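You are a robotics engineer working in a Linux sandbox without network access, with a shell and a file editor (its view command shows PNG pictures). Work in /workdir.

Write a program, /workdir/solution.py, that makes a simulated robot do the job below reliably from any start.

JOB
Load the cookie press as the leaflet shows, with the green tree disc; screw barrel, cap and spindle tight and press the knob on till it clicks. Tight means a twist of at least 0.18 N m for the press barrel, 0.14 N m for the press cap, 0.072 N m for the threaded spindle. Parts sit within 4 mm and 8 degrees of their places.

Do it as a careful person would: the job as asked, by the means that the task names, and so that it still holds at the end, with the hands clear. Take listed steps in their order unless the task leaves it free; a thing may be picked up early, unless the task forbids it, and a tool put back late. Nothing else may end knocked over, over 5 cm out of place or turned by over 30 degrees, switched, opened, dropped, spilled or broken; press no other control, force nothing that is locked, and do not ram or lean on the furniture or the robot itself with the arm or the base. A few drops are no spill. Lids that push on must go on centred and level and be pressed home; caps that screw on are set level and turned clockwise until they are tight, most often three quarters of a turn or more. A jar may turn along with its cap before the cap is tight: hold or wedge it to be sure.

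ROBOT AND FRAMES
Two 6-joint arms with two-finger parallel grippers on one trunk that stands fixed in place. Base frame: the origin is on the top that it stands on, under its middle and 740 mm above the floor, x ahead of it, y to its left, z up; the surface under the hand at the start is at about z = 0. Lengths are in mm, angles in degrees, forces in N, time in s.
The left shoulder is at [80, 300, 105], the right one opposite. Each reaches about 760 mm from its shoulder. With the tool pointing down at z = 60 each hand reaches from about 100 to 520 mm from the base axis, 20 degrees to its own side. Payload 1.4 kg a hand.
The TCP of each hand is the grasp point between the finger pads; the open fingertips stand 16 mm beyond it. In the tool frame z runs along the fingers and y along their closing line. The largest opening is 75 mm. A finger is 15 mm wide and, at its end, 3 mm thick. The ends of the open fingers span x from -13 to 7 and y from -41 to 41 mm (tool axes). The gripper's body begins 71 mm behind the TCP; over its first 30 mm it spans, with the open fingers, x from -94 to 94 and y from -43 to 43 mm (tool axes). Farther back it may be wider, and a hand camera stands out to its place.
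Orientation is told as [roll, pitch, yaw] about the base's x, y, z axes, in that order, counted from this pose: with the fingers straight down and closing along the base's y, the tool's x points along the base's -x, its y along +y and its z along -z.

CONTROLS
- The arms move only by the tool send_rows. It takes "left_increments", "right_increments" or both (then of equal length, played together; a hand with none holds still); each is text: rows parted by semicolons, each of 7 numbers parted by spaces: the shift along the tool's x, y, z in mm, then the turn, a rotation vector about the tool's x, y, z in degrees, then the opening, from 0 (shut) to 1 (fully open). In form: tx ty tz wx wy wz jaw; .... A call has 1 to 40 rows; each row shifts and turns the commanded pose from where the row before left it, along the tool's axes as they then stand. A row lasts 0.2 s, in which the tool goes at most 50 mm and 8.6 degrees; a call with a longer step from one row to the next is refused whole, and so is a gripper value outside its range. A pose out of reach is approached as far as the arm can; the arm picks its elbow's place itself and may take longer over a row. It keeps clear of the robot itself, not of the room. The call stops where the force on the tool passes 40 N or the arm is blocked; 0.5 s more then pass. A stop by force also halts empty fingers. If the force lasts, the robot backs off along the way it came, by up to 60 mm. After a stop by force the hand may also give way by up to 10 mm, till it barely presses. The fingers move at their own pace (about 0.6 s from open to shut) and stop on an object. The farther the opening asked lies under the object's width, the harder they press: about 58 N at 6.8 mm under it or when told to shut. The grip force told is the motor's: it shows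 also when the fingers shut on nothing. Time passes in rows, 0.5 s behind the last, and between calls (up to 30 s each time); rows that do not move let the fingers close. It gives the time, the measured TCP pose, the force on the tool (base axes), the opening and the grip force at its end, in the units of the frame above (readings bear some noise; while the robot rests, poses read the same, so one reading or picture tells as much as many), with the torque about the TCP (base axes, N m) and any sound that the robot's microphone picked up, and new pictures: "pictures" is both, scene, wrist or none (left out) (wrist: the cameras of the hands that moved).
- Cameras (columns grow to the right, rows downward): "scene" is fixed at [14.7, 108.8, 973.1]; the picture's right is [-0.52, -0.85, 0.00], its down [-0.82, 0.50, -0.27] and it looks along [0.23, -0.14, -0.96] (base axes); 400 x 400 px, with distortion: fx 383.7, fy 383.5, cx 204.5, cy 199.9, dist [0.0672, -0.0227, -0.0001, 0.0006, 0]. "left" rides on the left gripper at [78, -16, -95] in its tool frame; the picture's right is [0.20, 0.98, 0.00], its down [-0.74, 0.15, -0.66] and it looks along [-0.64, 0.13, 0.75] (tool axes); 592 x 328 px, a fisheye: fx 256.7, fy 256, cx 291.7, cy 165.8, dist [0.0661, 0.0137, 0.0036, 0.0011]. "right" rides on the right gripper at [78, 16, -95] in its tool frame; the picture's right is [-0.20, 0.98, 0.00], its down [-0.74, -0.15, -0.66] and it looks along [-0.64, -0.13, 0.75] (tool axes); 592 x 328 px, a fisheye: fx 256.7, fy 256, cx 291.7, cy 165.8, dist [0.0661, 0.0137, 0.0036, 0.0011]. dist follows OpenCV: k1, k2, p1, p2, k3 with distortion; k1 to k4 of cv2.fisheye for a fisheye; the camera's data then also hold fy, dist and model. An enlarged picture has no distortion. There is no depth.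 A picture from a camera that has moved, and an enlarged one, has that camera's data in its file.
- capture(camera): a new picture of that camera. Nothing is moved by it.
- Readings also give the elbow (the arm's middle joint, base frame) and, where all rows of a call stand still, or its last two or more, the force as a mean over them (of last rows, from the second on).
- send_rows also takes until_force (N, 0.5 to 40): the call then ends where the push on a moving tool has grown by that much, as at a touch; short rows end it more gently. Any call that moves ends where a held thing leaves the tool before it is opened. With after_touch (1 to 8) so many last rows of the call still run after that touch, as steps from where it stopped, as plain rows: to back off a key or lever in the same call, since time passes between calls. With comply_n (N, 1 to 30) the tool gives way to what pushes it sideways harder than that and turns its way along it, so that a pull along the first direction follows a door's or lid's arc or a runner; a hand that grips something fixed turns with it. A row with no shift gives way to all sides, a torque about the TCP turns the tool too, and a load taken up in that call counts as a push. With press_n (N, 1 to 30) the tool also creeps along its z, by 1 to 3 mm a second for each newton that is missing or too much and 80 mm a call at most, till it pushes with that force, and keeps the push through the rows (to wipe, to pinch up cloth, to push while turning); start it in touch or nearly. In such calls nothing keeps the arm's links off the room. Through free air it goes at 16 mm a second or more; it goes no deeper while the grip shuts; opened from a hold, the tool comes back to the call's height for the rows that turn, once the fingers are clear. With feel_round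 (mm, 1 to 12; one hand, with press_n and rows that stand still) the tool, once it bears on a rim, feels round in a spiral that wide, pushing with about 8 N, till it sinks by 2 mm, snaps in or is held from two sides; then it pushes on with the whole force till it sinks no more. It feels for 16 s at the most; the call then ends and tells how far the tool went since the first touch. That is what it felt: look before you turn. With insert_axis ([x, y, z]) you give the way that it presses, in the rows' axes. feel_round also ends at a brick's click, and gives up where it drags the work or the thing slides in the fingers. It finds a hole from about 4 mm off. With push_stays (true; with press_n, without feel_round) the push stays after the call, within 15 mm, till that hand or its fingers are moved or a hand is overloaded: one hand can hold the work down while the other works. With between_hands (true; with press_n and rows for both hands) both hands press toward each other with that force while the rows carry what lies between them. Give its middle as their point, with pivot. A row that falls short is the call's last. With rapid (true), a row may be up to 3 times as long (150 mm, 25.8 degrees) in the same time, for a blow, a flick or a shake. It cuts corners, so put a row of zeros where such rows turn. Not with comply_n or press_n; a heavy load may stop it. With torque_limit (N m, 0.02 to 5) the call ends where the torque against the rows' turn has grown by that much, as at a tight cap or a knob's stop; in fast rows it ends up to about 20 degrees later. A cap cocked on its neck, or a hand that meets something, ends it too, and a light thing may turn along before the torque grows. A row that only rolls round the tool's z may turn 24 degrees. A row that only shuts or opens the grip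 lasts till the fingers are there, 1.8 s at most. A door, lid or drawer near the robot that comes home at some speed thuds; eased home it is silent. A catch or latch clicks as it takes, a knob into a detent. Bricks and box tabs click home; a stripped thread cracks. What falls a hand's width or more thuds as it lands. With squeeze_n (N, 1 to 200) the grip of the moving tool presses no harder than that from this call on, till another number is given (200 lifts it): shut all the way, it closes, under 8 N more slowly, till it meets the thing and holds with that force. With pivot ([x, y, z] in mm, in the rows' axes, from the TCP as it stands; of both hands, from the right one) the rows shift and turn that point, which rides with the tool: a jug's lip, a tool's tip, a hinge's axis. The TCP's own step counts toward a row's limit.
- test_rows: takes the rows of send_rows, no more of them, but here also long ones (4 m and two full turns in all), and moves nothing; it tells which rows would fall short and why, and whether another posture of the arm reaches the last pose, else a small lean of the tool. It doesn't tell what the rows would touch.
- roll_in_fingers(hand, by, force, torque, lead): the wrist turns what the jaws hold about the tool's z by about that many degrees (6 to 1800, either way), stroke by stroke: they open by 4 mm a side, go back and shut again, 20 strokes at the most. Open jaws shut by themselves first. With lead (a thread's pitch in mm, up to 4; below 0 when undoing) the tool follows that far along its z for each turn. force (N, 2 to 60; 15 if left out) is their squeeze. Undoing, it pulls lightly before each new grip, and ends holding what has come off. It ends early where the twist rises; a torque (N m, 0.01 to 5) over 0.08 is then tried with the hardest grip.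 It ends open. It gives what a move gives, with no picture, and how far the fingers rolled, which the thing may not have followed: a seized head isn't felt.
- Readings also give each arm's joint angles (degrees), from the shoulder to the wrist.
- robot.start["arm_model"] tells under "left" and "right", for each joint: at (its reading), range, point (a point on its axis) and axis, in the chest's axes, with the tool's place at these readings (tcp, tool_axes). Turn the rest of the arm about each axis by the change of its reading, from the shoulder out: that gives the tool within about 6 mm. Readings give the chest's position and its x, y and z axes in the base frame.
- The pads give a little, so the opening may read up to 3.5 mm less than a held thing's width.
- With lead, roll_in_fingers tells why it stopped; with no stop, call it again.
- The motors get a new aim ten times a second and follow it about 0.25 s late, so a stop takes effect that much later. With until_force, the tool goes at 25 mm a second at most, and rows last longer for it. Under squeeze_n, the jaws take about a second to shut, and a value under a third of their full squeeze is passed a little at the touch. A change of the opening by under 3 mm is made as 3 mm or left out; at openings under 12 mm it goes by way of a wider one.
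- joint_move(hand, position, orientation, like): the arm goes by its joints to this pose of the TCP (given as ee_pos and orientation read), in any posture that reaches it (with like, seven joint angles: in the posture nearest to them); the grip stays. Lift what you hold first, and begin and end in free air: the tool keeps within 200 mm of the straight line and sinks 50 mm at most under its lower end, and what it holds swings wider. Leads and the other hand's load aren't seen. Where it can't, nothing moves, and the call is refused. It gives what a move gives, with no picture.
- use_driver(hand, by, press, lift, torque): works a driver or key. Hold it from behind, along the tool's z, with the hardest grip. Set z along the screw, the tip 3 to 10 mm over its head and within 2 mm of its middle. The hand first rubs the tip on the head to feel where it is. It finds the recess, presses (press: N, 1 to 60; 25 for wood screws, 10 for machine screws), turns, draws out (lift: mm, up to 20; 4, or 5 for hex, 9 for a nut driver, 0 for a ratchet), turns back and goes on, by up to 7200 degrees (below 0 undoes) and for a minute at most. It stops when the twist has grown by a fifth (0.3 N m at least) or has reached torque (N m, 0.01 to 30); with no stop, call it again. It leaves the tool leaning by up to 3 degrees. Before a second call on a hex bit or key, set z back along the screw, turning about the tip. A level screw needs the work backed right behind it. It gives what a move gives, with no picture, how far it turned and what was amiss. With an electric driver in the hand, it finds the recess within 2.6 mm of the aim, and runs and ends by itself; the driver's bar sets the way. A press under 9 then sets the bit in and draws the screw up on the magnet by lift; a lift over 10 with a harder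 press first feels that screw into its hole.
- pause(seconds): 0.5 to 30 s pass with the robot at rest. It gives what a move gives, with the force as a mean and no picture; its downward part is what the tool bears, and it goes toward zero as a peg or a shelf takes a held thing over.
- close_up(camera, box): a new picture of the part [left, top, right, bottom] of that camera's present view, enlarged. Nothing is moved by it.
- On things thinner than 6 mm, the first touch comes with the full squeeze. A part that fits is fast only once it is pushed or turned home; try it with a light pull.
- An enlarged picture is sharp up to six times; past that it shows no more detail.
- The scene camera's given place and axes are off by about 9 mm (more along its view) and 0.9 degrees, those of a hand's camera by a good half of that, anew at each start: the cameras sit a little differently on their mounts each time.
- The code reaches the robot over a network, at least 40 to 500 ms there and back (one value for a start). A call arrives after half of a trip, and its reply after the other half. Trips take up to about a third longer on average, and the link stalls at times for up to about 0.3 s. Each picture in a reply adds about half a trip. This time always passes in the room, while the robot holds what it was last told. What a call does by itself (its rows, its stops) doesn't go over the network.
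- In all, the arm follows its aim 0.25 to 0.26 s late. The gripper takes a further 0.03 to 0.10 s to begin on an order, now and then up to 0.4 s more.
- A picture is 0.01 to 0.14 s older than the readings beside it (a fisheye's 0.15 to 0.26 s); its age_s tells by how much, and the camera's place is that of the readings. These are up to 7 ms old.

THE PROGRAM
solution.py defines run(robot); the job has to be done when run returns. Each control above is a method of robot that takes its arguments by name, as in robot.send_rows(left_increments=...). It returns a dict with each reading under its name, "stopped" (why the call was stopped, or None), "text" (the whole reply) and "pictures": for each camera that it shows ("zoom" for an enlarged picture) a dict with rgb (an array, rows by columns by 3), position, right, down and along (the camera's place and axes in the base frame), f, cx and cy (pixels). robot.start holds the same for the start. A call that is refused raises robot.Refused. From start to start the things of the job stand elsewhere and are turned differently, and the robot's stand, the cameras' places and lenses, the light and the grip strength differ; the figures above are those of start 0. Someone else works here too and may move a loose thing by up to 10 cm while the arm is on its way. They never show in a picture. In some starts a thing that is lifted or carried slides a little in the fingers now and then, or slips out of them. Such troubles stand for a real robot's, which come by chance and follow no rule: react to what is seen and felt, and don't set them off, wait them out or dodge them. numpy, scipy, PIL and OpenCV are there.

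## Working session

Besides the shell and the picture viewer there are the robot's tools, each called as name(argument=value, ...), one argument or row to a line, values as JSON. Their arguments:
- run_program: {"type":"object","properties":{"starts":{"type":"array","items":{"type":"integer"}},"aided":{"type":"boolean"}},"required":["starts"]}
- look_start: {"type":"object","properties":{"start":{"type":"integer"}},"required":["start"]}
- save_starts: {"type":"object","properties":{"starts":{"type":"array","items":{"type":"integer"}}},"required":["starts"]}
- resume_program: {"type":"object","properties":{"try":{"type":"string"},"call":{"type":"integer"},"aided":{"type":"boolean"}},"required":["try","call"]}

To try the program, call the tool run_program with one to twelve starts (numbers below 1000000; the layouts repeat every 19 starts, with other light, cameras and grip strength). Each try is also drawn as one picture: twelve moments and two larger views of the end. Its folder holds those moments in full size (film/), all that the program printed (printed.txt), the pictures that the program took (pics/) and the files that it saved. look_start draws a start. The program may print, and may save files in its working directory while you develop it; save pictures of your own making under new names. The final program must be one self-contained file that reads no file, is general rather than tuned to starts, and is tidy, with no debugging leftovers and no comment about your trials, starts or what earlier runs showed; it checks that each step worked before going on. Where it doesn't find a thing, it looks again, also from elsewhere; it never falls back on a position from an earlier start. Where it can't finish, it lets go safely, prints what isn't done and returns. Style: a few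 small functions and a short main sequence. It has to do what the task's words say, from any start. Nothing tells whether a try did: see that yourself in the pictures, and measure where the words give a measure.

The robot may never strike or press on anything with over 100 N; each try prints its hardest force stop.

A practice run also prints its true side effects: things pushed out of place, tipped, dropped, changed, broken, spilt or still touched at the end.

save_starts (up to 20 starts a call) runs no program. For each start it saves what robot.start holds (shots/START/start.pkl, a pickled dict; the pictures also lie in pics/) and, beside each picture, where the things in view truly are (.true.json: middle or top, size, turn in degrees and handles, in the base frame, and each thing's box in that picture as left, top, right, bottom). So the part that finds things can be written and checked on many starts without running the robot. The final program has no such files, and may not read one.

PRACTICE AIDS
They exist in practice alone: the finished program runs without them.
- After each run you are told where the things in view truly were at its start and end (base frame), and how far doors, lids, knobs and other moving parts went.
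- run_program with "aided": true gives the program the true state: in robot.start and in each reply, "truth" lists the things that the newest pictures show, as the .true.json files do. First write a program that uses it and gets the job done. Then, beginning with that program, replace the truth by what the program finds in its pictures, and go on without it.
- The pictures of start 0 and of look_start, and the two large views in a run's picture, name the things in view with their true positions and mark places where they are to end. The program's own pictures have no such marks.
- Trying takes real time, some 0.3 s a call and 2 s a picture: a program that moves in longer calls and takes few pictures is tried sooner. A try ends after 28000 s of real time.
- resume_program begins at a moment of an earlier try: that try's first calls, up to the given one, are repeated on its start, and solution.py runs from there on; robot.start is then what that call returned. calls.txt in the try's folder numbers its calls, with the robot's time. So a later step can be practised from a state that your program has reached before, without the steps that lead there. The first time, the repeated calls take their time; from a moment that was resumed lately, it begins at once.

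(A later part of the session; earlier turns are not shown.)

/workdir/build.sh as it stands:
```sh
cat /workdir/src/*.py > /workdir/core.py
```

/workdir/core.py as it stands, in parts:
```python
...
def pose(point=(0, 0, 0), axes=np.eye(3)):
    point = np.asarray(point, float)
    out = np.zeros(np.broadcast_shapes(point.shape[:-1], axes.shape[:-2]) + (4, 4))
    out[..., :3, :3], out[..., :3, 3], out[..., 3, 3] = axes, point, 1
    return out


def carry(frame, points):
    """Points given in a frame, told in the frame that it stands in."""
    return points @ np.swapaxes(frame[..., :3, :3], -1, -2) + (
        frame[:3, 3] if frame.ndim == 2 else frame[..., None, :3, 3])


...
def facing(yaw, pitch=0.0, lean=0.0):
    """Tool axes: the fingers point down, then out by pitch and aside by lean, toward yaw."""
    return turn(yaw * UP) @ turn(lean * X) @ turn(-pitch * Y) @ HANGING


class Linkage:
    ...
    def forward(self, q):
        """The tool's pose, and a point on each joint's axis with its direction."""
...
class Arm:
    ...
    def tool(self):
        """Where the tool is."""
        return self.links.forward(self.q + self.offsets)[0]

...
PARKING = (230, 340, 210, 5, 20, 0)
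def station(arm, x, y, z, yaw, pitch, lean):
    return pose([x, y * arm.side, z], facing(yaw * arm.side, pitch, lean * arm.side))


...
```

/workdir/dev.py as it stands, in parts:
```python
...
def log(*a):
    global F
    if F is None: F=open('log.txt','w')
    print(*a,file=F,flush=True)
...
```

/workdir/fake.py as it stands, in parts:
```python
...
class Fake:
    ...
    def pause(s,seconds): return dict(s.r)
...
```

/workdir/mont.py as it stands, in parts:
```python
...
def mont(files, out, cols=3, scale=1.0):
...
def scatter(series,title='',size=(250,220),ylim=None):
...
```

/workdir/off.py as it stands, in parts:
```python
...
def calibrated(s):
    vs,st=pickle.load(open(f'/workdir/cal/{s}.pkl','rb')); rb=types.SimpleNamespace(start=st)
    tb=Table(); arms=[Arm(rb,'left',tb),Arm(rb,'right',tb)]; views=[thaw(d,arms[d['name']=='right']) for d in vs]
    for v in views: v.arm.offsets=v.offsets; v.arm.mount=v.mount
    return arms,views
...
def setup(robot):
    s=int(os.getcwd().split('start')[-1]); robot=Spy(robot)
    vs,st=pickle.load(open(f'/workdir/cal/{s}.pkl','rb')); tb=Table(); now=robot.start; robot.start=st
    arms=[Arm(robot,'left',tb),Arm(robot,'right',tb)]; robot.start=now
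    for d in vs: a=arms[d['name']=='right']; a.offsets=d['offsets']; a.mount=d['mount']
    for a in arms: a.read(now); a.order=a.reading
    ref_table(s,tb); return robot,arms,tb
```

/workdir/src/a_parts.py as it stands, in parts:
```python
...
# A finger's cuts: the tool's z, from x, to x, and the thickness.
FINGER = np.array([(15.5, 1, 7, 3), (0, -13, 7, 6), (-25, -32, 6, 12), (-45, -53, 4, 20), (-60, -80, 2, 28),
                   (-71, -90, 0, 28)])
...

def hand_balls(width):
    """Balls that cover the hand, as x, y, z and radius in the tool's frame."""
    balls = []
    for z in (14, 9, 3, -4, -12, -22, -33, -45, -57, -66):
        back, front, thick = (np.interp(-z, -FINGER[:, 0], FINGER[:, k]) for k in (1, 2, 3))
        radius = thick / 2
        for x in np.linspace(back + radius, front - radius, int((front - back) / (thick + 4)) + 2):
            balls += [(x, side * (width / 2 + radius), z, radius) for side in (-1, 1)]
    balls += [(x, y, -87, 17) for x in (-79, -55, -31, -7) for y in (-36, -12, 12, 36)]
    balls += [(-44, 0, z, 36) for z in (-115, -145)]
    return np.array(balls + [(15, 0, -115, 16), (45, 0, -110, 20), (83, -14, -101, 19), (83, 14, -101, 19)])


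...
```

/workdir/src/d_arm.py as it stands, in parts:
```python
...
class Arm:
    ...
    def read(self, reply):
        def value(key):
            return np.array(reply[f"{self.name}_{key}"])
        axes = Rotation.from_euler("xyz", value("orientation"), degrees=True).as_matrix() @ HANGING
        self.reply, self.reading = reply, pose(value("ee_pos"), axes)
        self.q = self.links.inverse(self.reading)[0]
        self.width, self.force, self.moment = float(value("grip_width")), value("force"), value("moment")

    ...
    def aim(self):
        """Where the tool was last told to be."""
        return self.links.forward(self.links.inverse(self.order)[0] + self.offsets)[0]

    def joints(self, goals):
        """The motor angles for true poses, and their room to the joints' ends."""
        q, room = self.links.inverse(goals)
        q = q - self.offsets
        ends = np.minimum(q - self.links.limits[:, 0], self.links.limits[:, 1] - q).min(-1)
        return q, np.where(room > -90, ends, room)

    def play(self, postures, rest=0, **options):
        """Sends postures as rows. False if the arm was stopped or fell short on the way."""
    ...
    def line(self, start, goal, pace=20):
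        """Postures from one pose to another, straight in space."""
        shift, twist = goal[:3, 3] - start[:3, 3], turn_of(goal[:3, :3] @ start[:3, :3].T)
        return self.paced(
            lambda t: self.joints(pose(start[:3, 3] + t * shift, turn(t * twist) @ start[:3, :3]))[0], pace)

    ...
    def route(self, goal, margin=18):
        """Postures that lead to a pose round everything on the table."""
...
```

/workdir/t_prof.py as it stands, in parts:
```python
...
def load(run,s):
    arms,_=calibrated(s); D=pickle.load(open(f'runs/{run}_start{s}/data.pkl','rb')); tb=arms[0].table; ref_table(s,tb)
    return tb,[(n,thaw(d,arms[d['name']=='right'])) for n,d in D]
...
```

View /workdir/tmp/a.png

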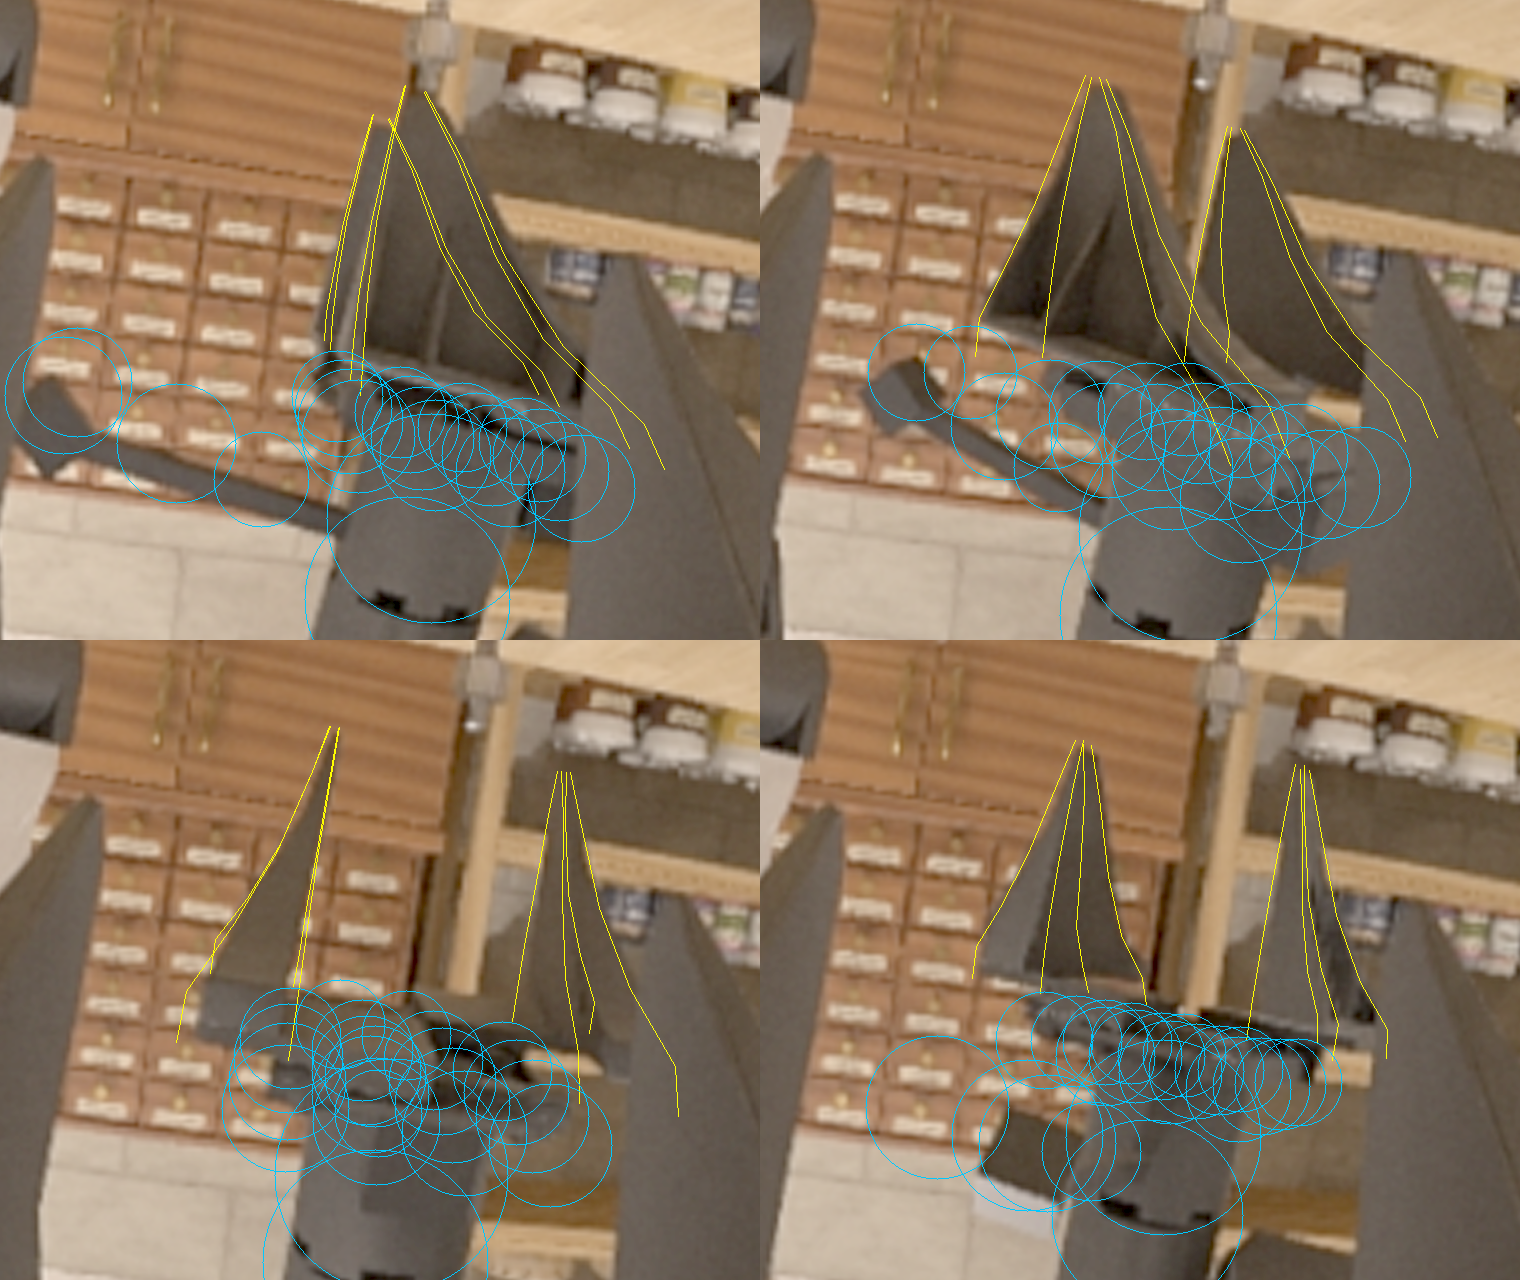

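```bash
cd /workdir && export OMP_NUM_THREADS=1; python - <<'E'
s=open('/workdir/src/a_parts.py').read()
a=s.index('FINGER = np.array'); b=s.index('\n\n',a)
s=s[:a]+'FINGER = np.array([(15.5, 0, 7, 3), (0, -13, 7, 6), (-25, -33, 7, 13), (-45, -56, 6, 21), (-59, -84, 5, 26),\n                   (-71, -86, 4, 26)])'+s[b:]
s=s.replace('''[(15, 0, -115, 16), (45, 0, -110, 20), (83, -14, -101, 19), (83, 14, -101, 19)]''','''[(22, -5 * side, -122, 14), (54, -10 * side, -115, 14), (86, -16 * side, -106, 20)]''')
s=s.replace('def hand_balls(width):','def hand_balls(width, side):').replace("balls += [(x, side * (width / 2 + radius), z, radius) for side in (-1, 1)]","balls += [(x, sign * (width / 2 + radius), z, radius) for sign in (-1, 1)]")
open('/workdir/src/a_parts.py','w').write(s)
s=open('/workdir/src/d_arm.py').read()
s=s.replace('hand_balls(width)','hand_balls(width, self.side)')
open('/workdir/src/d_arm.py','w').write(s)
E
sh build.sh; cat > solution.py <<'E'
import sys; sys.path.insert(0,'/workdir')
from off import *
def run(robot):
    robot,arms,tb=setup(robot); L,R=arms; out=[]
    def rec(tag,a,qc): out.append((tag,a.name,robot.clock,qc.copy(),a.q.copy(),a.force.copy(),a.moment.copy(),a.tool))
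    for a,g in ((R,pose([230,-60,110],facing(20,15))),(L,pose([230,20,150],facing(-40,35)))):
        a.play(a.line(a.aim, pose([-10, 0, 150 - a.aim[2, 3]]) @ a.aim)); a.play(a.route(g),rest=2)
        q0=a.joints(g)[0]
        for sg in (1,-1):
            a.play([q0-3*sg],rest=1); a.play([q0-2*sg,q0-sg,q0],rest=0); rec(f'big{sg}',a,q0)
            for t in (0.5,1,3): a.read(robot.pause(seconds=t)); rec('wait',a,q0)
        for k in list(range(1,9))+list(range(7,-9,-1)):
            a.play([q0+0.15*k]); rec('step',a,q0+0.15*k)
        a.play([q0+3],rest=1); a.play([q0-1.2,q0-1.2,q0+.8,q0+.8,q0-.5,q0-.5,q0+.25,q0+.25,q0]); rec('dither',a,q0)
        a.play([q0-3],rest=1); a.play([q0+1.2,q0+1.2,q0-.8,q0-.8,q0+.5,q0+.5,q0-.25,q0-.25,q0]); rec('dither',a,q0)
        if a is R:
            a.jaw=0; c=np.array([150,-60,0.])
            a.play(a.route(pose(c+[0,0,50],facing(40,10))),rest=2)
            for z in list(range(30,-12,-3))+list(range(-9,30,6)):
                q=a.joints(pose(c+[0,0,z],facing(40,10)))[0]; ok=a.play([q],rest=2); rec(f'press{z}',a,q)
                if not ok: break
            a.play(a.line(a.aim,pose(c+[0,0,100],facing(40,10)))); a.jaw=1
        a.play(a.route(station(a,*PARKING)))
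    pickle.dump(out,open('data.pkl','wb'))
E
python fake.py 2
```

```text
Traceback (most recent call last):
  File "/workdir/fake.py", line 25, in <module>
    t=time.time(); f=Fake(n); runpy.run_path('/workdir/solution.py')['run'](f); print('sim',f.r['clock'],'cpu',time.time()-t)
                              ~~~~~~~~~~~~~~~~~~~~~~~~~~~~~~~~~~~~~~~~~~~~~^^^
  File "/workdir/solution.py", line 10, in run
    a.play([q0-3*sg],rest=1); a.play([q0-2*sg,q0-sg,q0],rest=0); rec(f'big{sg}',a,q0)
    ~~~~~~^^^^^^^^^^^^^^^^^^
  File "/workdir/core.py", line 484, in play
    self.read(self.robot.send_rows(**{f"{self.name}_increments": ";".join(rows)}, **options))
              ~~~~~~~~~~~~~~~~~~~~^^^^^^^^^^^^^^^^^^^^^^^^^^^^^^^^^^^^^^^^^^^^^^^^^^^^^^^^^^
  File "/workdir/dev.py", line 19, in call
    r=getattr(s.robot,name)(**kw); s.n+=1; s.clock=r.get('clock',s.clock); s.truth.update(truth(r))
  File "/workdir/fake.py", line 14, in send_rows
    assert norm(r[:3])<=50 and norm(r[3:6])<=8.6 and 0<=r[6]<=1,r
           ^^^^^^^^^^^^^^^^^^^^^^^^^^^^^^^^^^^^^^^^^^^^^^^^^^^^
AssertionError: [-33.44   5.84 -24.78  -6.33  -6.11   0.9    1.  ]
```

run_program(
  starts=[2],
)

```text
start 2: the program crashed; ended at 4 s after 3 calls; force stops 0; side effects: none; picture: runs/011_start2/film.png
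truly, at the start (base frame, mm): press nose ring middle [235.0, -29.0, 11.0], turned -80.0 degrees; tree disc middle [235.0, 160.0, 23.0], turned -90.0 degrees; chilled dough log middle [335.0, 205.0, 47.0], turned -90.0 degrees; piston middle [186.0, -138.0, 19.0], turned 134.0 degrees; press barrel middle [351.0, 135.0, 32.0], turned 89.0 degrees; press cap middle [356.0, -181.0, 21.0], turned -130.0 degrees; threaded spindle middle [327.0, -247.0, 62.0], turned -89.0 degrees; press knob middle [245.0, -216.0, 18.0], turned -45.0 degrees; parts board middle [275.0, -198.0, 18.0], turned -89.0 degrees; star disc middle [235.0, 222.0, 23.0], turned -90.0 degrees; disc board middle [290.0, 160.0, 11.0], turned -90.0 degrees; cross disc middle [235.0, 98.0, 23.0], turned -90.0 degrees; leaflet middle [534.0, -17.0, 133.0], turned -94.0 degrees
truly, at the end (base frame, mm): press nose ring middle [235.0, -29.0, 11.0], turned -80.0 degrees; tree disc middle [235.0, 160.0, 23.0], turned -90.0 degrees; chilled dough log middle [335.0, 205.0, 47.0], turned -90.0 degrees; piston middle [186.0, -138.0, 19.0], turned 134.0 degrees; press barrel middle [351.0, 135.0, 32.0], turned 89.0 degrees; press cap middle [356.0, -181.0, 21.0], turned -130.0 degrees; threaded spindle middle [327.0, -247.0, 62.0], turned -89.0 degrees; press knob middle [245.0, -216.0, 18.0], turned -45.0 degrees; cross disc middle [235.0, 98.0, 23.0], turned -90.0 degrees; parts board middle [275.0, -198.0, 18.0], turned -89.0 degrees; star disc middle [235.0, 222.0, 23.0], turned -90.0 degrees; disc board middle [290.0, 160.0, 11.0], turned -90.0 degrees; leaflet middle [534.0, -17.0, 133.0], turned -94.0 degrees
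Traceback (most recent call last):
  File "solution.py", line 10, in run
    a.play([q0-3*sg],rest=1); a.play([q0-2*sg,q0-sg,q0],rest=0); rec(f'big{sg}',a,q0)
    ~~~~~~^^^^^^^^^^^^^^^^^^
  File "/workdir/core.py", line 484, in play
    self.read(self.robot.send_rows(**{f"{self.name}_increments": ";".join(rows)}, **options))
              ~~~~~~~~~~~~~~~~~~~~^^^^^^^^^^^^^^^^^^^^^^^^^^^^^^^^^^^^^^^^^^^^^^^^^^^^^^^^^^
  File "/workdir/dev.py", line 19, in call
    r=getattr(s.robot,name)(**kw); s.n+=1; s.clock=r.get('clock',s.clock); s.truth.update(truth(r))
Refused: row 1 steps farther than a row can; nothing moved
```

```bash
cd /workdir && python - <<'E'
from off import *
D=pickle.load(open('runs/011_start2/data.pkl','rb'))
for tag,h,t,qc,q,F,M,T in D:
    print(f'{tag:8}',h[0],t,qc-q, *((np.round(F,1),M,np.round(carry(T,np.array([4,0,15.5])),1)) if 'press' in tag or 'big' in tag else ()))
E
```

```text
Traceback (most recent call last):
  File "<stdin>", line 2, in <module>
FileNotFoundError: [Errno 2] No such file or directory: 'runs/011_start2/data.pkl'
```

```bash
cd /workdir && export OMP_NUM_THREADS=1; sed -i 's/a.play(\[q0-3\*sg\],rest=1)/a.play([q0-1.5*sg,q0-3*sg],rest=1)/; s/a.play(\[q0+3\],rest=1); a.play(\[q0-1.2/a.play([q0+1,q0+3],rest=1); a.play([q0+1,q0-1.2/; s/a.play(\[q0-3\],rest=1); a.play(\[q0+1.2/a.play([q0-1,q0-3],rest=1); a.play([q0-1,q0+1.2/' solution.py; python fake.py 2
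```

```text
sim 115.10000000000004 cpu 0.37108612060546875
```

run_program(
  starts=[2],
)

```text
start 2: the program ran to its end; ended at 115 s after 94 calls; force stops 1, the hardest at 45 N; side effects: none; picture: runs/012_start2/film.png
truly, at the start (base frame, mm): press nose ring middle [235.0, -29.0, 11.0], turned -80.0 degrees; tree disc middle [235.0, 160.0, 23.0], turned -90.0 degrees; chilled dough log middle [335.0, 205.0, 47.0], turned -90.0 degrees; piston middle [186.0, -138.0, 19.0], turned 134.0 degrees; press barrel middle [351.0, 135.0, 32.0], turned 89.0 degrees; press cap middle [356.0, -181.0, 21.0], turned -130.0 degrees; threaded spindle middle [327.0, -247.0, 62.0], turned -89.0 degrees; press knob middle [245.0, -216.0, 18.0], turned -45.0 degrees; parts board middle [275.0, -198.0, 18.0], turned -89.0 degrees; star disc middle [235.0, 222.0, 23.0], turned -90.0 degrees; disc board middle [290.0, 160.0, 11.0], turned -90.0 degrees; cross disc middle [235.0, 98.0, 23.0], turned -90.0 degrees; leaflet middle [534.0, -17.0, 133.0], turned -94.0 degrees
truly, at the end (base frame, mm): press nose ring middle [235.0, -29.0, 11.0], turned -80.0 degrees; tree disc middle [235.0, 160.0, 23.0], turned -90.0 degrees; chilled dough log middle [335.0, 205.0, 47.0], turned -90.0 degrees; piston middle [186.0, -138.0, 19.0], turned 134.0 degrees; press barrel middle [351.0, 135.0, 32.0], turned 89.0 degrees; press cap middle [356.0, -181.0, 21.0], turned -130.0 degrees; threaded spindle middle [327.0, -247.0, 62.0], turned -89.0 degrees; press knob middle [245.0, -216.0, 18.0], turned -45.0 degrees; star disc middle [235.0, 222.0, 23.0], turned -90.0 degrees; parts board middle [275.0, -198.0, 18.0], turned -89.0 degrees; disc board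 middle [290.0, 160.0, 11.0], turned -90.0 degrees; cross disc middle [235.0, 98.0, 23.0], turned -90.0 degrees; leaflet middle [534.0, -17.0, 133.0], turned -94.0 degrees
```

```bash
cd /workdir && python - <<'E'
from off import *
D=pickle.load(open('runs/012_start2/data.pkl','rb'))
for tag,h,t,qc,q,F,M,T in D:
    print(f'{tag:8}',h[0],t,qc-q, *((np.round(F,1),M,np.round(carry(T,np.array([4,0,15.5])),1)) if 'press' in tag or 'big' in tag else ()))
E
```

```text
big1     r 6.3 [0.19 0.29 0.22 0.5  0.7  0.7 ] [ 0.7 -1.4  2.6] [ 0.12 -0.02  0.08] [231.2 -57.   96.6]
wait     r 7.4 [0.21 0.27 0.17 0.44 0.68 0.7 ]
wait     r 8.9 [0.2  0.28 0.14 0.46 0.68 0.69]
wait     r 12.5 [0.19 0.17 0.24 0.32 0.65 0.66]
big-1    r 14.8 [-0.26 -0.21 -0.27 -0.39 -0.66 -0.8 ] [-0.5  1.1 -2.8] [-0.13  0.01 -0.07] [228.8 -62.3  91.6]
wait     r 15.9 [-0.17 -0.29 -0.02 -0.41 -0.45 -0.59]
wait     r 17.4 [-0.17 -0.32  0.06 -0.45 -0.45 -0.59]
wait     r 21.0 [-0.19 -0.31  0.1  -0.43 -0.51 -0.59]
step     r 21.7 [-0.14 -0.13  0.18 -0.24 -0.36 -0.44]
step     r 22.5 [-0.17 -0.04 -0.1  -0.1  -0.22 -0.37]
step     r 23.3 [ 0.04  0.22 -0.11  0.11 -0.06 -0.15]
step     r 24.0 [ 0.1   0.1   0.04  0.3   0.13 -0.03]
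step     r 24.8 [-0.07  0.22 -0.02  0.34  0.15  0.03]
step     r 25.5 [0.07 0.17 0.02 0.38 0.39 0.2 ]
step     r 26.3 [ 0.15 -0.05  0.05  0.38  0.53  0.37]
step     r 27.1 [0.15 0.15 0.1  0.36 0.54 0.34]
step     r 27.8 [ 0.   -0.15  0.12  0.07  0.39  0.27]
step     r 28.6 [-0.11 -0.26 -0.01 -0.13  0.09  0.06]
step     r 29.5 [-0.13 -0.39  0.05 -0.22 -0.01 -0.02]
step     r 30.2 [-0.   -0.13 -0.19 -0.27 -0.09 -0.12]
step     r 31.0 [-0.   -0.29 -0.11 -0.28 -0.27 -0.26]
step     r 31.8 [-0.1  -0.35 -0.13 -0.4  -0.24 -0.4 ]
step     r 32.5 [ 0.04 -0.23 -0.2  -0.38 -0.36 -0.39]
step     r 33.3 [-0.03 -0.15 -0.41 -0.22 -0.36 -0.47]
step     r 34.0 [-0.1  -0.18 -0.41 -0.24 -0.47 -0.66]
step     r 34.8 [-0.12 -0.35 -0.17 -0.43 -0.5  -0.82]
step     r 35.5 [-0.06 -0.42  0.   -0.5  -0.3  -0.4 ]
step     r 36.3 [-0.13 -0.47  0.13 -0.47 -0.36 -0.48]
step     r 37.1 [-0.15 -0.49  0.16 -0.59 -0.36 -0.53]
step     r 37.8 [-0.1  -0.44  0.01 -0.51 -0.4  -0.51]
step     r 38.6 [-0.15 -0.38 -0.06 -0.47 -0.39 -0.57]
step     r 39.3 [-0.18 -0.32 -0.24 -0.47 -0.43 -0.74]
dither   r 43.1 [ 0.07 -0.18  0.11 -0.07 -0.12 -0.17]
dither   r 46.8 [ 0.12 -0.19  0.32 -0.27  0.03 -0.12]
press30  r 49.7 [-0.03  0.64 -0.52 -0.16 -0.38 -0.51] [ 0.7 -0.9  2.1] [-0.05 -0.02 -0.05] [148.7 -63.6  14.5]
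press27  r 50.9 [ 0.01  0.5  -0.25 -0.38 -0.35 -0.58] [0.2 0.4 2. ] [-0.07 -0.04 -0.1 ] [148.9 -63.1  12. ]
press24  r 52.1 [-0.05  0.51 -0.24 -0.31 -0.39 -0.54] [0.4 0.1 2.7] [-0.05 -0.01 -0.04] [148.9 -62.8   9.1]
press21  r 53.2 [-0.01  0.46 -0.19 -0.31 -0.4  -0.59] [-1.4 -0.7  1.9] [-0.11 -0.02 -0.07] [149.2 -62.6   6.1]
press18  r 54.4 [-0.    0.56 -0.29 -0.54 -0.37 -0.51] [-0.2  0.4  5.8] [-0.11  0.   -0.09] [148.6 -63.9   3.2]
press15  r 55.6 [-0.07  0.8   0.1  -1.24 -0.31 -0.49] [ 0.   2.2 15.3] [-0.28  0.07 -0.07] [148.1 -64.1   2.7]
press12  r 56.7 [-0.02  1.03  0.38 -1.88 -0.34 -0.45] [-0.1 -0.2 25.2] [-0.39  0.08 -0.07] [148.2 -64.8   1.8]
press9   r 57.9 [ 0.07  1.04  0.51 -2.55 -0.24 -0.33] [-0.8 -0.5 27. ] [-0.4   0.06 -0.11] [147.5 -66.8  -0.6]
press6   r 59.1 [ 0.12  1.21  0.78 -3.2  -0.2  -0.21] [-0.3 -0.4 32. ] [-0.42  0.09 -0.08] [147.3 -67.7  -1.8]
press3   r 60.1 [ 0.15  2.26  1.54 -4.05 -0.1   0.12] [-0.3 -2.  19.2] [-0.21  0.02  0.03] [148.5 -64.9   2.4]
big1     l 71.1 [-0.04  0.14  0.15  0.72  0.69  0.61] [0.7 0.5 1.5] [-0.06 -0.02 -0.09] [234.2  12.4 137.7]
wait     l 72.1 [-0.02 -0.07  0.23  0.39  0.7   0.38]
wait     l 73.7 [-0.08 -0.1   0.24  0.38  0.57  0.32]
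wait     l 77.2 [-0.08 -0.1   0.21  0.4   0.57  0.32]
big-1    l 79.7 [-0.11 -0.43 -0.02 -0.78 -0.7  -0.72] [ 0.1 -0.3 -1.8] [ 0.07 -0.02  0.06] [233.8  19.5 131.5]
wait     l 80.8 [-0.04 -0.41  0.03 -0.66 -0.5  -0.62]
wait     l 82.3 [-0.05 -0.36 -0.01 -0.58 -0.53 -0.61]
wait     l 85.9 [-0.06 -0.38  0.08 -0.65 -0.54 -0.62]
step     l 86.7 [-0.05 -0.01 -0.03 -0.28 -0.47 -0.47]
step     l 87.4 [-0.03  0.03  0.1  -0.2  -0.32 -0.3 ]
step     l 88.2 [ 0.07  0.13  0.07  0.08 -0.11 -0.12]
step     l 88.9 [ 0.14  0.29 -0.15  0.16  0.01  0.05]
step     l 89.7 [0.11 0.11 0.03 0.3  0.16 0.16]
step     l 90.5 [0.09 0.15 0.06 0.39 0.36 0.37]
step     l 91.2 [-0.25  0.04  0.16  0.51  0.23  0.2 ]
step     l 92.0 [-0.06 -0.1   0.36  0.38  0.39  0.38]
step     l 92.8 [-0.03 -0.12  0.14  0.16  0.23  0.22]
step     l 93.5 [ 0.01 -0.31  0.35 -0.05  0.21  0.1 ]
step     l 94.3 [ 0.03 -0.17  0.19 -0.16  0.06 -0.01]
step     l 95.0 [-0.12 -0.31  0.3  -0.27 -0.12 -0.2 ]
step     l 95.8 [-0.18 -0.24  0.16 -0.47 -0.29 -0.4 ]
step     l 96.6 [ 0.21 -0.16  0.07 -0.63 -0.05 -0.12]
step     l 97.3 [ 0.23 -0.06 -0.   -0.66 -0.13 -0.22]
step     l 98.1 [ 0.04 -0.04 -0.12 -0.8  -0.26 -0.36]
step     l 98.9 [-0.03 -0.25  0.17 -0.89 -0.39 -0.53]
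step     l 99.6 [-0.08 -0.23  0.12 -0.97 -0.43 -0.61]
step     l 100.4 [ 0.05 -0.16  0.21 -1.   -0.23 -0.25]
step     l 101.1 [ 0.13 -0.24  0.02 -0.7  -0.23 -0.21]
step     l 101.9 [ 0.03 -0.13 -0.06 -0.63 -0.34 -0.3 ]
step     l 102.8 [ 0.05 -0.12 -0.08 -0.7  -0.33 -0.32]
step     l 103.5 [-0.12 -0.12 -0.05 -0.65 -0.49 -0.47]
step     l 104.3 [-0.11 -0.07 -0.2  -0.66 -0.54 -0.59]
dither   l 108.0 [-0.22 -0.26  0.18 -0.01  0.02  0.09]
dither   l 111.7 [ 0.14 -0.17  0.29  0.14  0.11  0.12]
```

```bash
cd /workdir && python - <<'E'
from off import *
D=pickle.load(open('runs/012_start2/data.pkl','rb')); arms,_=calibrated(2)
A=[];B=[]
for tag,h,t,qc,q,F,M,T in D:
    a=arms[h=='right']; tool,P,AX=a.links.forward(q)
    tau=np.sum(AX*(np.cross(tool[:3,3]-P,F)/1000+M),-1)
    if tag!='press3': A.append(np.radians(qc-q)); B.append(tau)
    if 'press' in tag: print(tag,qc-q,tau,q)
A,B=np.array(A),np.array(B)
for j in range(6): k=np.polyfit(A[:,j],B[:,j],1); print(j,k,np.std(B[:,j]-np.polyval(k,A[:,j])))
mont([scatter([(np.degrees(A[:,j]),B[:,j])],f'j{j+1}') for j in range(6)],'tmp/a.png',6)
print(arms[0].links.limits.T, arms[0].links.axes)
E
```

```text
press30 [-0.03  0.64 -0.52 -0.16 -0.38 -0.51] [-0.31 -0.44 -0.28  0.16  0.19 -0.01] [ 69.82  -0.15 125.4   42.46  95.1   28.99]
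press27 [ 0.01  0.5  -0.25 -0.38 -0.35 -0.58] [-0.12 -0.48 -0.59 -0.08  0.08  0.09] [ 69.79   0.26 125.59  41.94  95.07  29.07]
press24 [-0.05  0.51 -0.24 -0.31 -0.39 -0.54] [-0.13 -0.65 -0.7  -0.05  0.07  0.02] [ 69.85   0.52 126.04  41.14  95.11  29.02]
press21 [-0.01  0.46 -0.19 -0.31 -0.4  -0.59] [ 0.23 -0.28  0.02  0.35 -0.12  0.07] [ 69.8    0.86 126.44  40.41  95.12  29.07]
press18 [-0.    0.56 -0.29 -0.54 -0.37 -0.51] [-0.   -1.36 -1.41 -0.05 -0.03  0.1 ] [ 69.8    1.05 126.98  39.89  95.09  28.99]
press15 [-0.07  0.8   0.1  -1.24 -0.31 -0.49] [ 0.12 -3.67 -4.14 -0.41 -0.18  0.13] [ 69.86   1.12 127.03  39.85  95.03  28.97]
press12 [-0.02  1.03  0.38 -1.88 -0.34 -0.45] [-0.06 -5.8  -5.61  0.15 -0.09  0.04] [ 69.81   1.2  127.19  39.75  95.06  28.93]
press9 [ 0.07  1.04  0.51 -2.55 -0.24 -0.33] [ 0.05 -6.15 -5.76  0.32 -0.17  0.09] [ 69.72   1.51 127.48  39.67  94.96  28.81]
press6 [ 0.12  1.21  0.78 -3.2  -0.2  -0.21] [-0.04 -7.34 -6.97  0.26 -0.16  0.05] [ 69.68   1.67 127.63  39.57  94.92  28.69]
press3 [ 0.15  2.26  1.54 -4.05 -0.1   0.12] [-0.07 -4.36 -3.76  0.44 -0.02 -0.09] [ 69.65   0.96 127.28  39.67  94.82  28.36]
0 [-32.92   0.07] 0.29332047756843904
1 [-207.11   -0.21] 0.772505890792497
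2 [-164.62   -0.03] 1.4654991427650117
3 [-4.19 -0.02] 0.5053984673002859
4 [12.85 -0.03] 0.1374216846058311
5 [-9.8 -0. ] 0.06859522198769707
[[-148.  -88.    2.  -88.    2. -118.]
 [ 173.  118.  175.   88.  178.  118.]] [[ 0.    0.   -1.  ]
 [ 0.    1.    0.  ]
 [ 0.    1.    0.  ]
 [ 0.    1.    0.  ]
 [ 1.   -0.    0.01]
 [-0.01  0.01  1.  ]]
```

View /workdir/tmp/a.png

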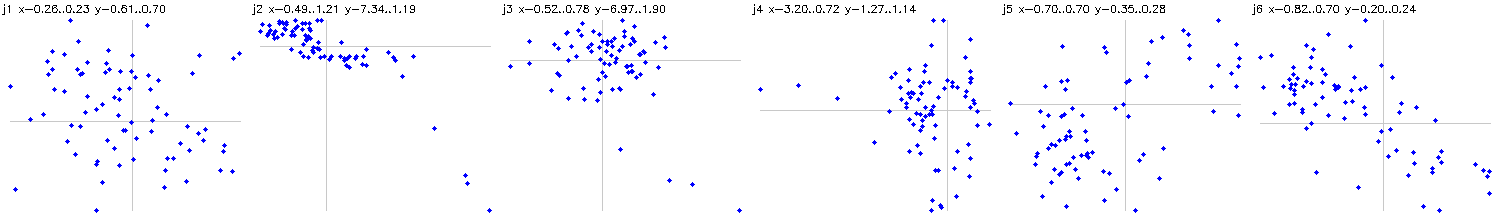

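```bash
cd /workdir && export OMP_NUM_THREADS=1; cat > solution.py <<'E'
import sys; sys.path.insert(0,'/workdir')
from off import *
def run(robot):
    robot,arms,tb=setup(robot); L,R=arms; out=[]; a=R
    def rec(tag,qc):
        r=robot.pause(seconds=1); a.read(r); 
        if not out: log(r['text'])
        out.append((tag,a.name,robot.clock,qc.copy(),a.q.copy(),np.array(r.get('right_mean force',a.force)),a.moment.copy(),a.tool))
    a.play(a.line(a.aim, pose([-10, 0, 150 - a.aim[2, 3]]) @ a.aim)); a.jaw=0
    c=np.array([300,-40,0.])
    for ax,top in ((facing(47,35),-40),(facing(47,5,25),-40)):
        P=lambda z:pose(c+[0,0,z],ax)
        a.play(a.route(P(50)),rest=2); a.play(a.line(a.aim,P(26)))
        for z in range(22,top,-5):
            q=a.joints(P(z))[0]; ok=a.play([q]); rec(f'z{z}',q)
            if not ok or a.force[2]>24: break
        a.play(a.line(a.aim,P(30))); a.play(a.line(a.aim,P(20)))
        a.play([],rest=15,press_n=15,insert_axis=(ax.T@-UP).round(3).tolist(),push_stays=True); log(a.reply['text']); rec('press_n',q)
        a.order=a.reading
        a.play(a.line(a.aim,P(70))); rec('after',a.joints(P(70))[0])
    pickle.dump(out,open('data.pkl','wb'))
E
python fake.py 2
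```

```text
sim 47.29999999999998 cpu 0.4781169891357422
```

run_program(
  starts=[2],
)

```text
start 2: the program ran to its end; ended at 49 s after 35 calls; force stops 0; side effects: none; picture: runs/013_start2/film.png
truly, at the start (base frame, mm): press nose ring middle [235.0, -29.0, 11.0], turned -80.0 degrees; tree disc middle [235.0, 160.0, 23.0], turned -90.0 degrees; chilled dough log middle [335.0, 205.0, 47.0], turned -90.0 degrees; piston middle [186.0, -138.0, 19.0], turned 134.0 degrees; press barrel middle [351.0, 135.0, 32.0], turned 89.0 degrees; press cap middle [356.0, -181.0, 21.0], turned -130.0 degrees; threaded spindle middle [327.0, -247.0, 62.0], turned -89.0 degrees; press knob middle [245.0, -216.0, 18.0], turned -45.0 degrees; parts board middle [275.0, -198.0, 18.0], turned -89.0 degrees; star disc middle [235.0, 222.0, 23.0], turned -90.0 degrees; disc board middle [290.0, 160.0, 11.0], turned -90.0 degrees; cross disc middle [235.0, 98.0, 23.0], turned -90.0 degrees; leaflet middle [534.0, -17.0, 133.0], turned -94.0 degrees
truly, at the end (base frame, mm): press nose ring middle [308.0, -48.0, 11.0], turned -77.0 degrees; tree disc middle [235.0, 160.0, 23.0], turned -90.0 degrees; chilled dough log middle [335.0, 205.0, 47.0], turned -90.0 degrees; piston middle [186.0, -138.0, 19.0], turned 134.0 degrees; press barrel middle [351.0, 135.0, 32.0], turned 89.0 degrees; press cap middle [356.0, -181.0, 21.0], turned -130.0 degrees; threaded spindle middle [327.0, -247.0, 62.0], turned -89.0 degrees; press knob middle [245.0, -216.0, 18.0], turned -45.0 degrees; cross disc middle [235.0, 98.0, 23.0], turned -90.0 degrees; parts board middle [275.0, -198.0, 18.0], turned -89.0 degrees; disc board middle [290.0, 160.0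, 11.0], turned -90.0 degrees; star disc middle [235.0, 222.0, 23.0], turned -90.0 degrees; leaflet middle [534.0, -17.0, 133.0], turned -94.0 degrees
```

```bash
cd /workdir && grep -v '^ #' runs/013_start2/log.txt | grep -v '^left' | head -60; python - <<'E'
from off import *
D=pickle.load(open('runs/013_start2/data.pkl','rb')); arms,_=calibrated(2)
for tag,h,t,qc,q,F,M,T in D:
    a=arms[h=='right']; tool,P,AX=a.links.forward(q)
    tau=np.sum(AX*(np.cross(tool[:3,3]-P,F)/1000+M),-1)
    print(tag,qc-q,tau,F,M,np.round(carry(T,np.array([4,0,15.5])),1))
E
```

```text
clock: 7.3
right_ee_pos: [298.0, -22.7, 30.9]
right_orientation: [1.2, -38.0, 46.9]
right_force: [-0.7, -1.0, 3.4]
right_mean force: [-0.7, -0.09, 3.37]
right_moment: [-0.06, 0.06, -0.01]
right_grip_width: 0.0
right_finger_force: 44.4
right_joint angles: [49.3, 2.4, 0.0, 130.2, 9.5, 90.2, 1.8]
right_elbow: [79.8, -277.0, 369.1]
chest position: [0.1, 0.0, 105.1]
chest axes: [[1.0, 0.0, 0.0], [0.0, 1.0, 0.0], [0.0, 0.0, 1.0]]
clock: 19.8
right_ee_pos: [296.5, -23.9, 21.1]
right_orientation: [1.2, -37.6, 47.0]
right_force: [-7.7, -7.9, 25.1]
right_mean force: [-7.04, -6.67, 17.23]
right_still pressing with: 15
right_moment: [-0.34, 0.31, -0.1]
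right_grip_width: 0.0
right_finger_force: 44.9
right_joint angles: [49.3, 3.4, 0.0, 131.5, 7.5, 90.2, 1.8]
right_elbow: [83.0, -272.9, 368.9]
right joints allow a turn about the tool's z of: [120.0, -120.0]
chest position: [0.1, 0.0, 105.1]
chest axes: [[1.0, 0.0, 0.0002], [0.0, 1.0, 0.0], [-0.0002, 0.0, 1.0]]
clock: 44.3
right_ee_pos: [301.2, -23.5, 15.5]
right_orientation: [25.9, -7.4, 45.5]
right_force: [6.9, -2.2, 19.0]
right_mean force: [4.23, -3.23, 16.14]
right_still pressing with: 15
right_moment: [-0.18, 0.2, 0.05]
right_grip_width: 0.0
right_finger_force: 44.6
right_joint angles: [38.1, 30.3, 0.0, 94.3, 51.6, 63.4, -8.2]
right_elbow: [181.0, -205.9, 332.9]
right joints allow a turn about the tool's z of: [130.0, -110.0]
chest position: [0.1, 0.0, 105.1]
chest axes: [[1.0, 0.0, 0.0002], [0.0, 1.0, 0.0], [-0.0002, 0.0, 1.0]]
z22 [-0.05  0.05  0.35 -0.86  0.   -0.67] [ 0.16 -1.04 -0.86 -0.18 -0.08  0.03] [-0.7  -0.09  3.37] [-0.06  0.06 -0.01] [302.3 -36.2   7.7]
z17 [-0.09  0.19  0.36 -1.31 -0.01 -0.71] [ 0.08 -2.1  -1.67 -0.3  -0.03  0.09] [-1.16 -0.68  6.98] [-0.15  0.14 -0.08] [301.1 -37.2   2.7]
z12 [-0.02  0.82  0.54 -2.02  0.03 -0.65] [ 0.39 -6.23 -3.74 -0.17 -0.13  0.08] [-6.43 -5.52 21.36] [-0.36  0.23 -0.08] [301.  -37.9   1.1]
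z7 [-0.    1.14  0.62 -2.63 -0.02 -0.72] [ 0.45 -7.72 -4.25 -0.01 -0.15  0.1 ] [-8.72 -7.87 26.73] [-0.38  0.24 -0.09] [300.3 -38.9  -2.6]
press_n [-0.08  1.51  1.09 -2.96 -0.02 -0.7 ] [ 0.17 -5.24 -1.64  0.79 -0.09  0.1 ] [-8.79 -9.21 18.68] [-0.11  0.13 -0.08] [301.5 -36.9   1.5]
after [-0.35 -0.71 -0.94  2.17 -0.05 -0.18] [-0.08  1.12  0.73 -0.01 -0.06  0.08] [ 1.15  1.12 -3.64] [ 0.15  0.03 -0.02] [304.3 -32.1  49.2]
z22 [-0.15 -0.54  0.41  0.2  -0.76 -0.18] [ 0.36 -0.82 -0.29  0.32 -0.25  0.17] [-1.19  0.35  2.8 ] [-0.12  0.01 -0.05] [295.7 -37.1   5. ]
z17 [-0.12 -0.42  0.56 -0.23 -0.37 -0.12] [-0.16 -1.82 -1.18  0.19 -0.24  0.12] [ 0.63 -0.02  5.62] [-0.14  0.08  0.02] [294.5 -36.8   1.9]
z12 [ 0.07 -0.05  0.77 -0.88  0.41 -0.19] [-1.33 -4.63 -3.21  0.19 -0.3   0.19] [ 3.48 -1.56 13.73] [-0.2   0.11  0.01] [293.3 -36.2   1.2]
z7 [ 0.36  0.26  1.   -1.53  1.11 -0.15] [-2.54 -7.43 -5.39  0.08 -0.42  0.26] [ 6.95 -2.65 21.78] [-0.28  0.21  0.02] [292.9 -36.3   0.1]
z2 [ 0.41  0.67  1.03 -2.28  1.26 -0.19] [-2.99 -8.88 -6.15  0.32 -0.51  0.21] [ 7.6  -4.18 26.24] [-0.27  0.2   0.11] [291.2 -37.3  -1.7]
press_n [ 0.44  0.72  1.62 -2.72  1.22  0.05] [-2.56 -6.24 -4.82 -0.19 -0.28  0.16] [ 7.3  -2.37 18.01] [-0.15  0.23  0.03] [292.9 -36.6   0.7]
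after [-0.61 -0.4  -1.95  3.06 -0.95  0.05] [-0.22  1.03  0.49 -0.26  0.22 -0.09] [ 0.85  0.04 -3.15] [0.06 0.02 0.01] [294.4 -35.5  43. ]
```

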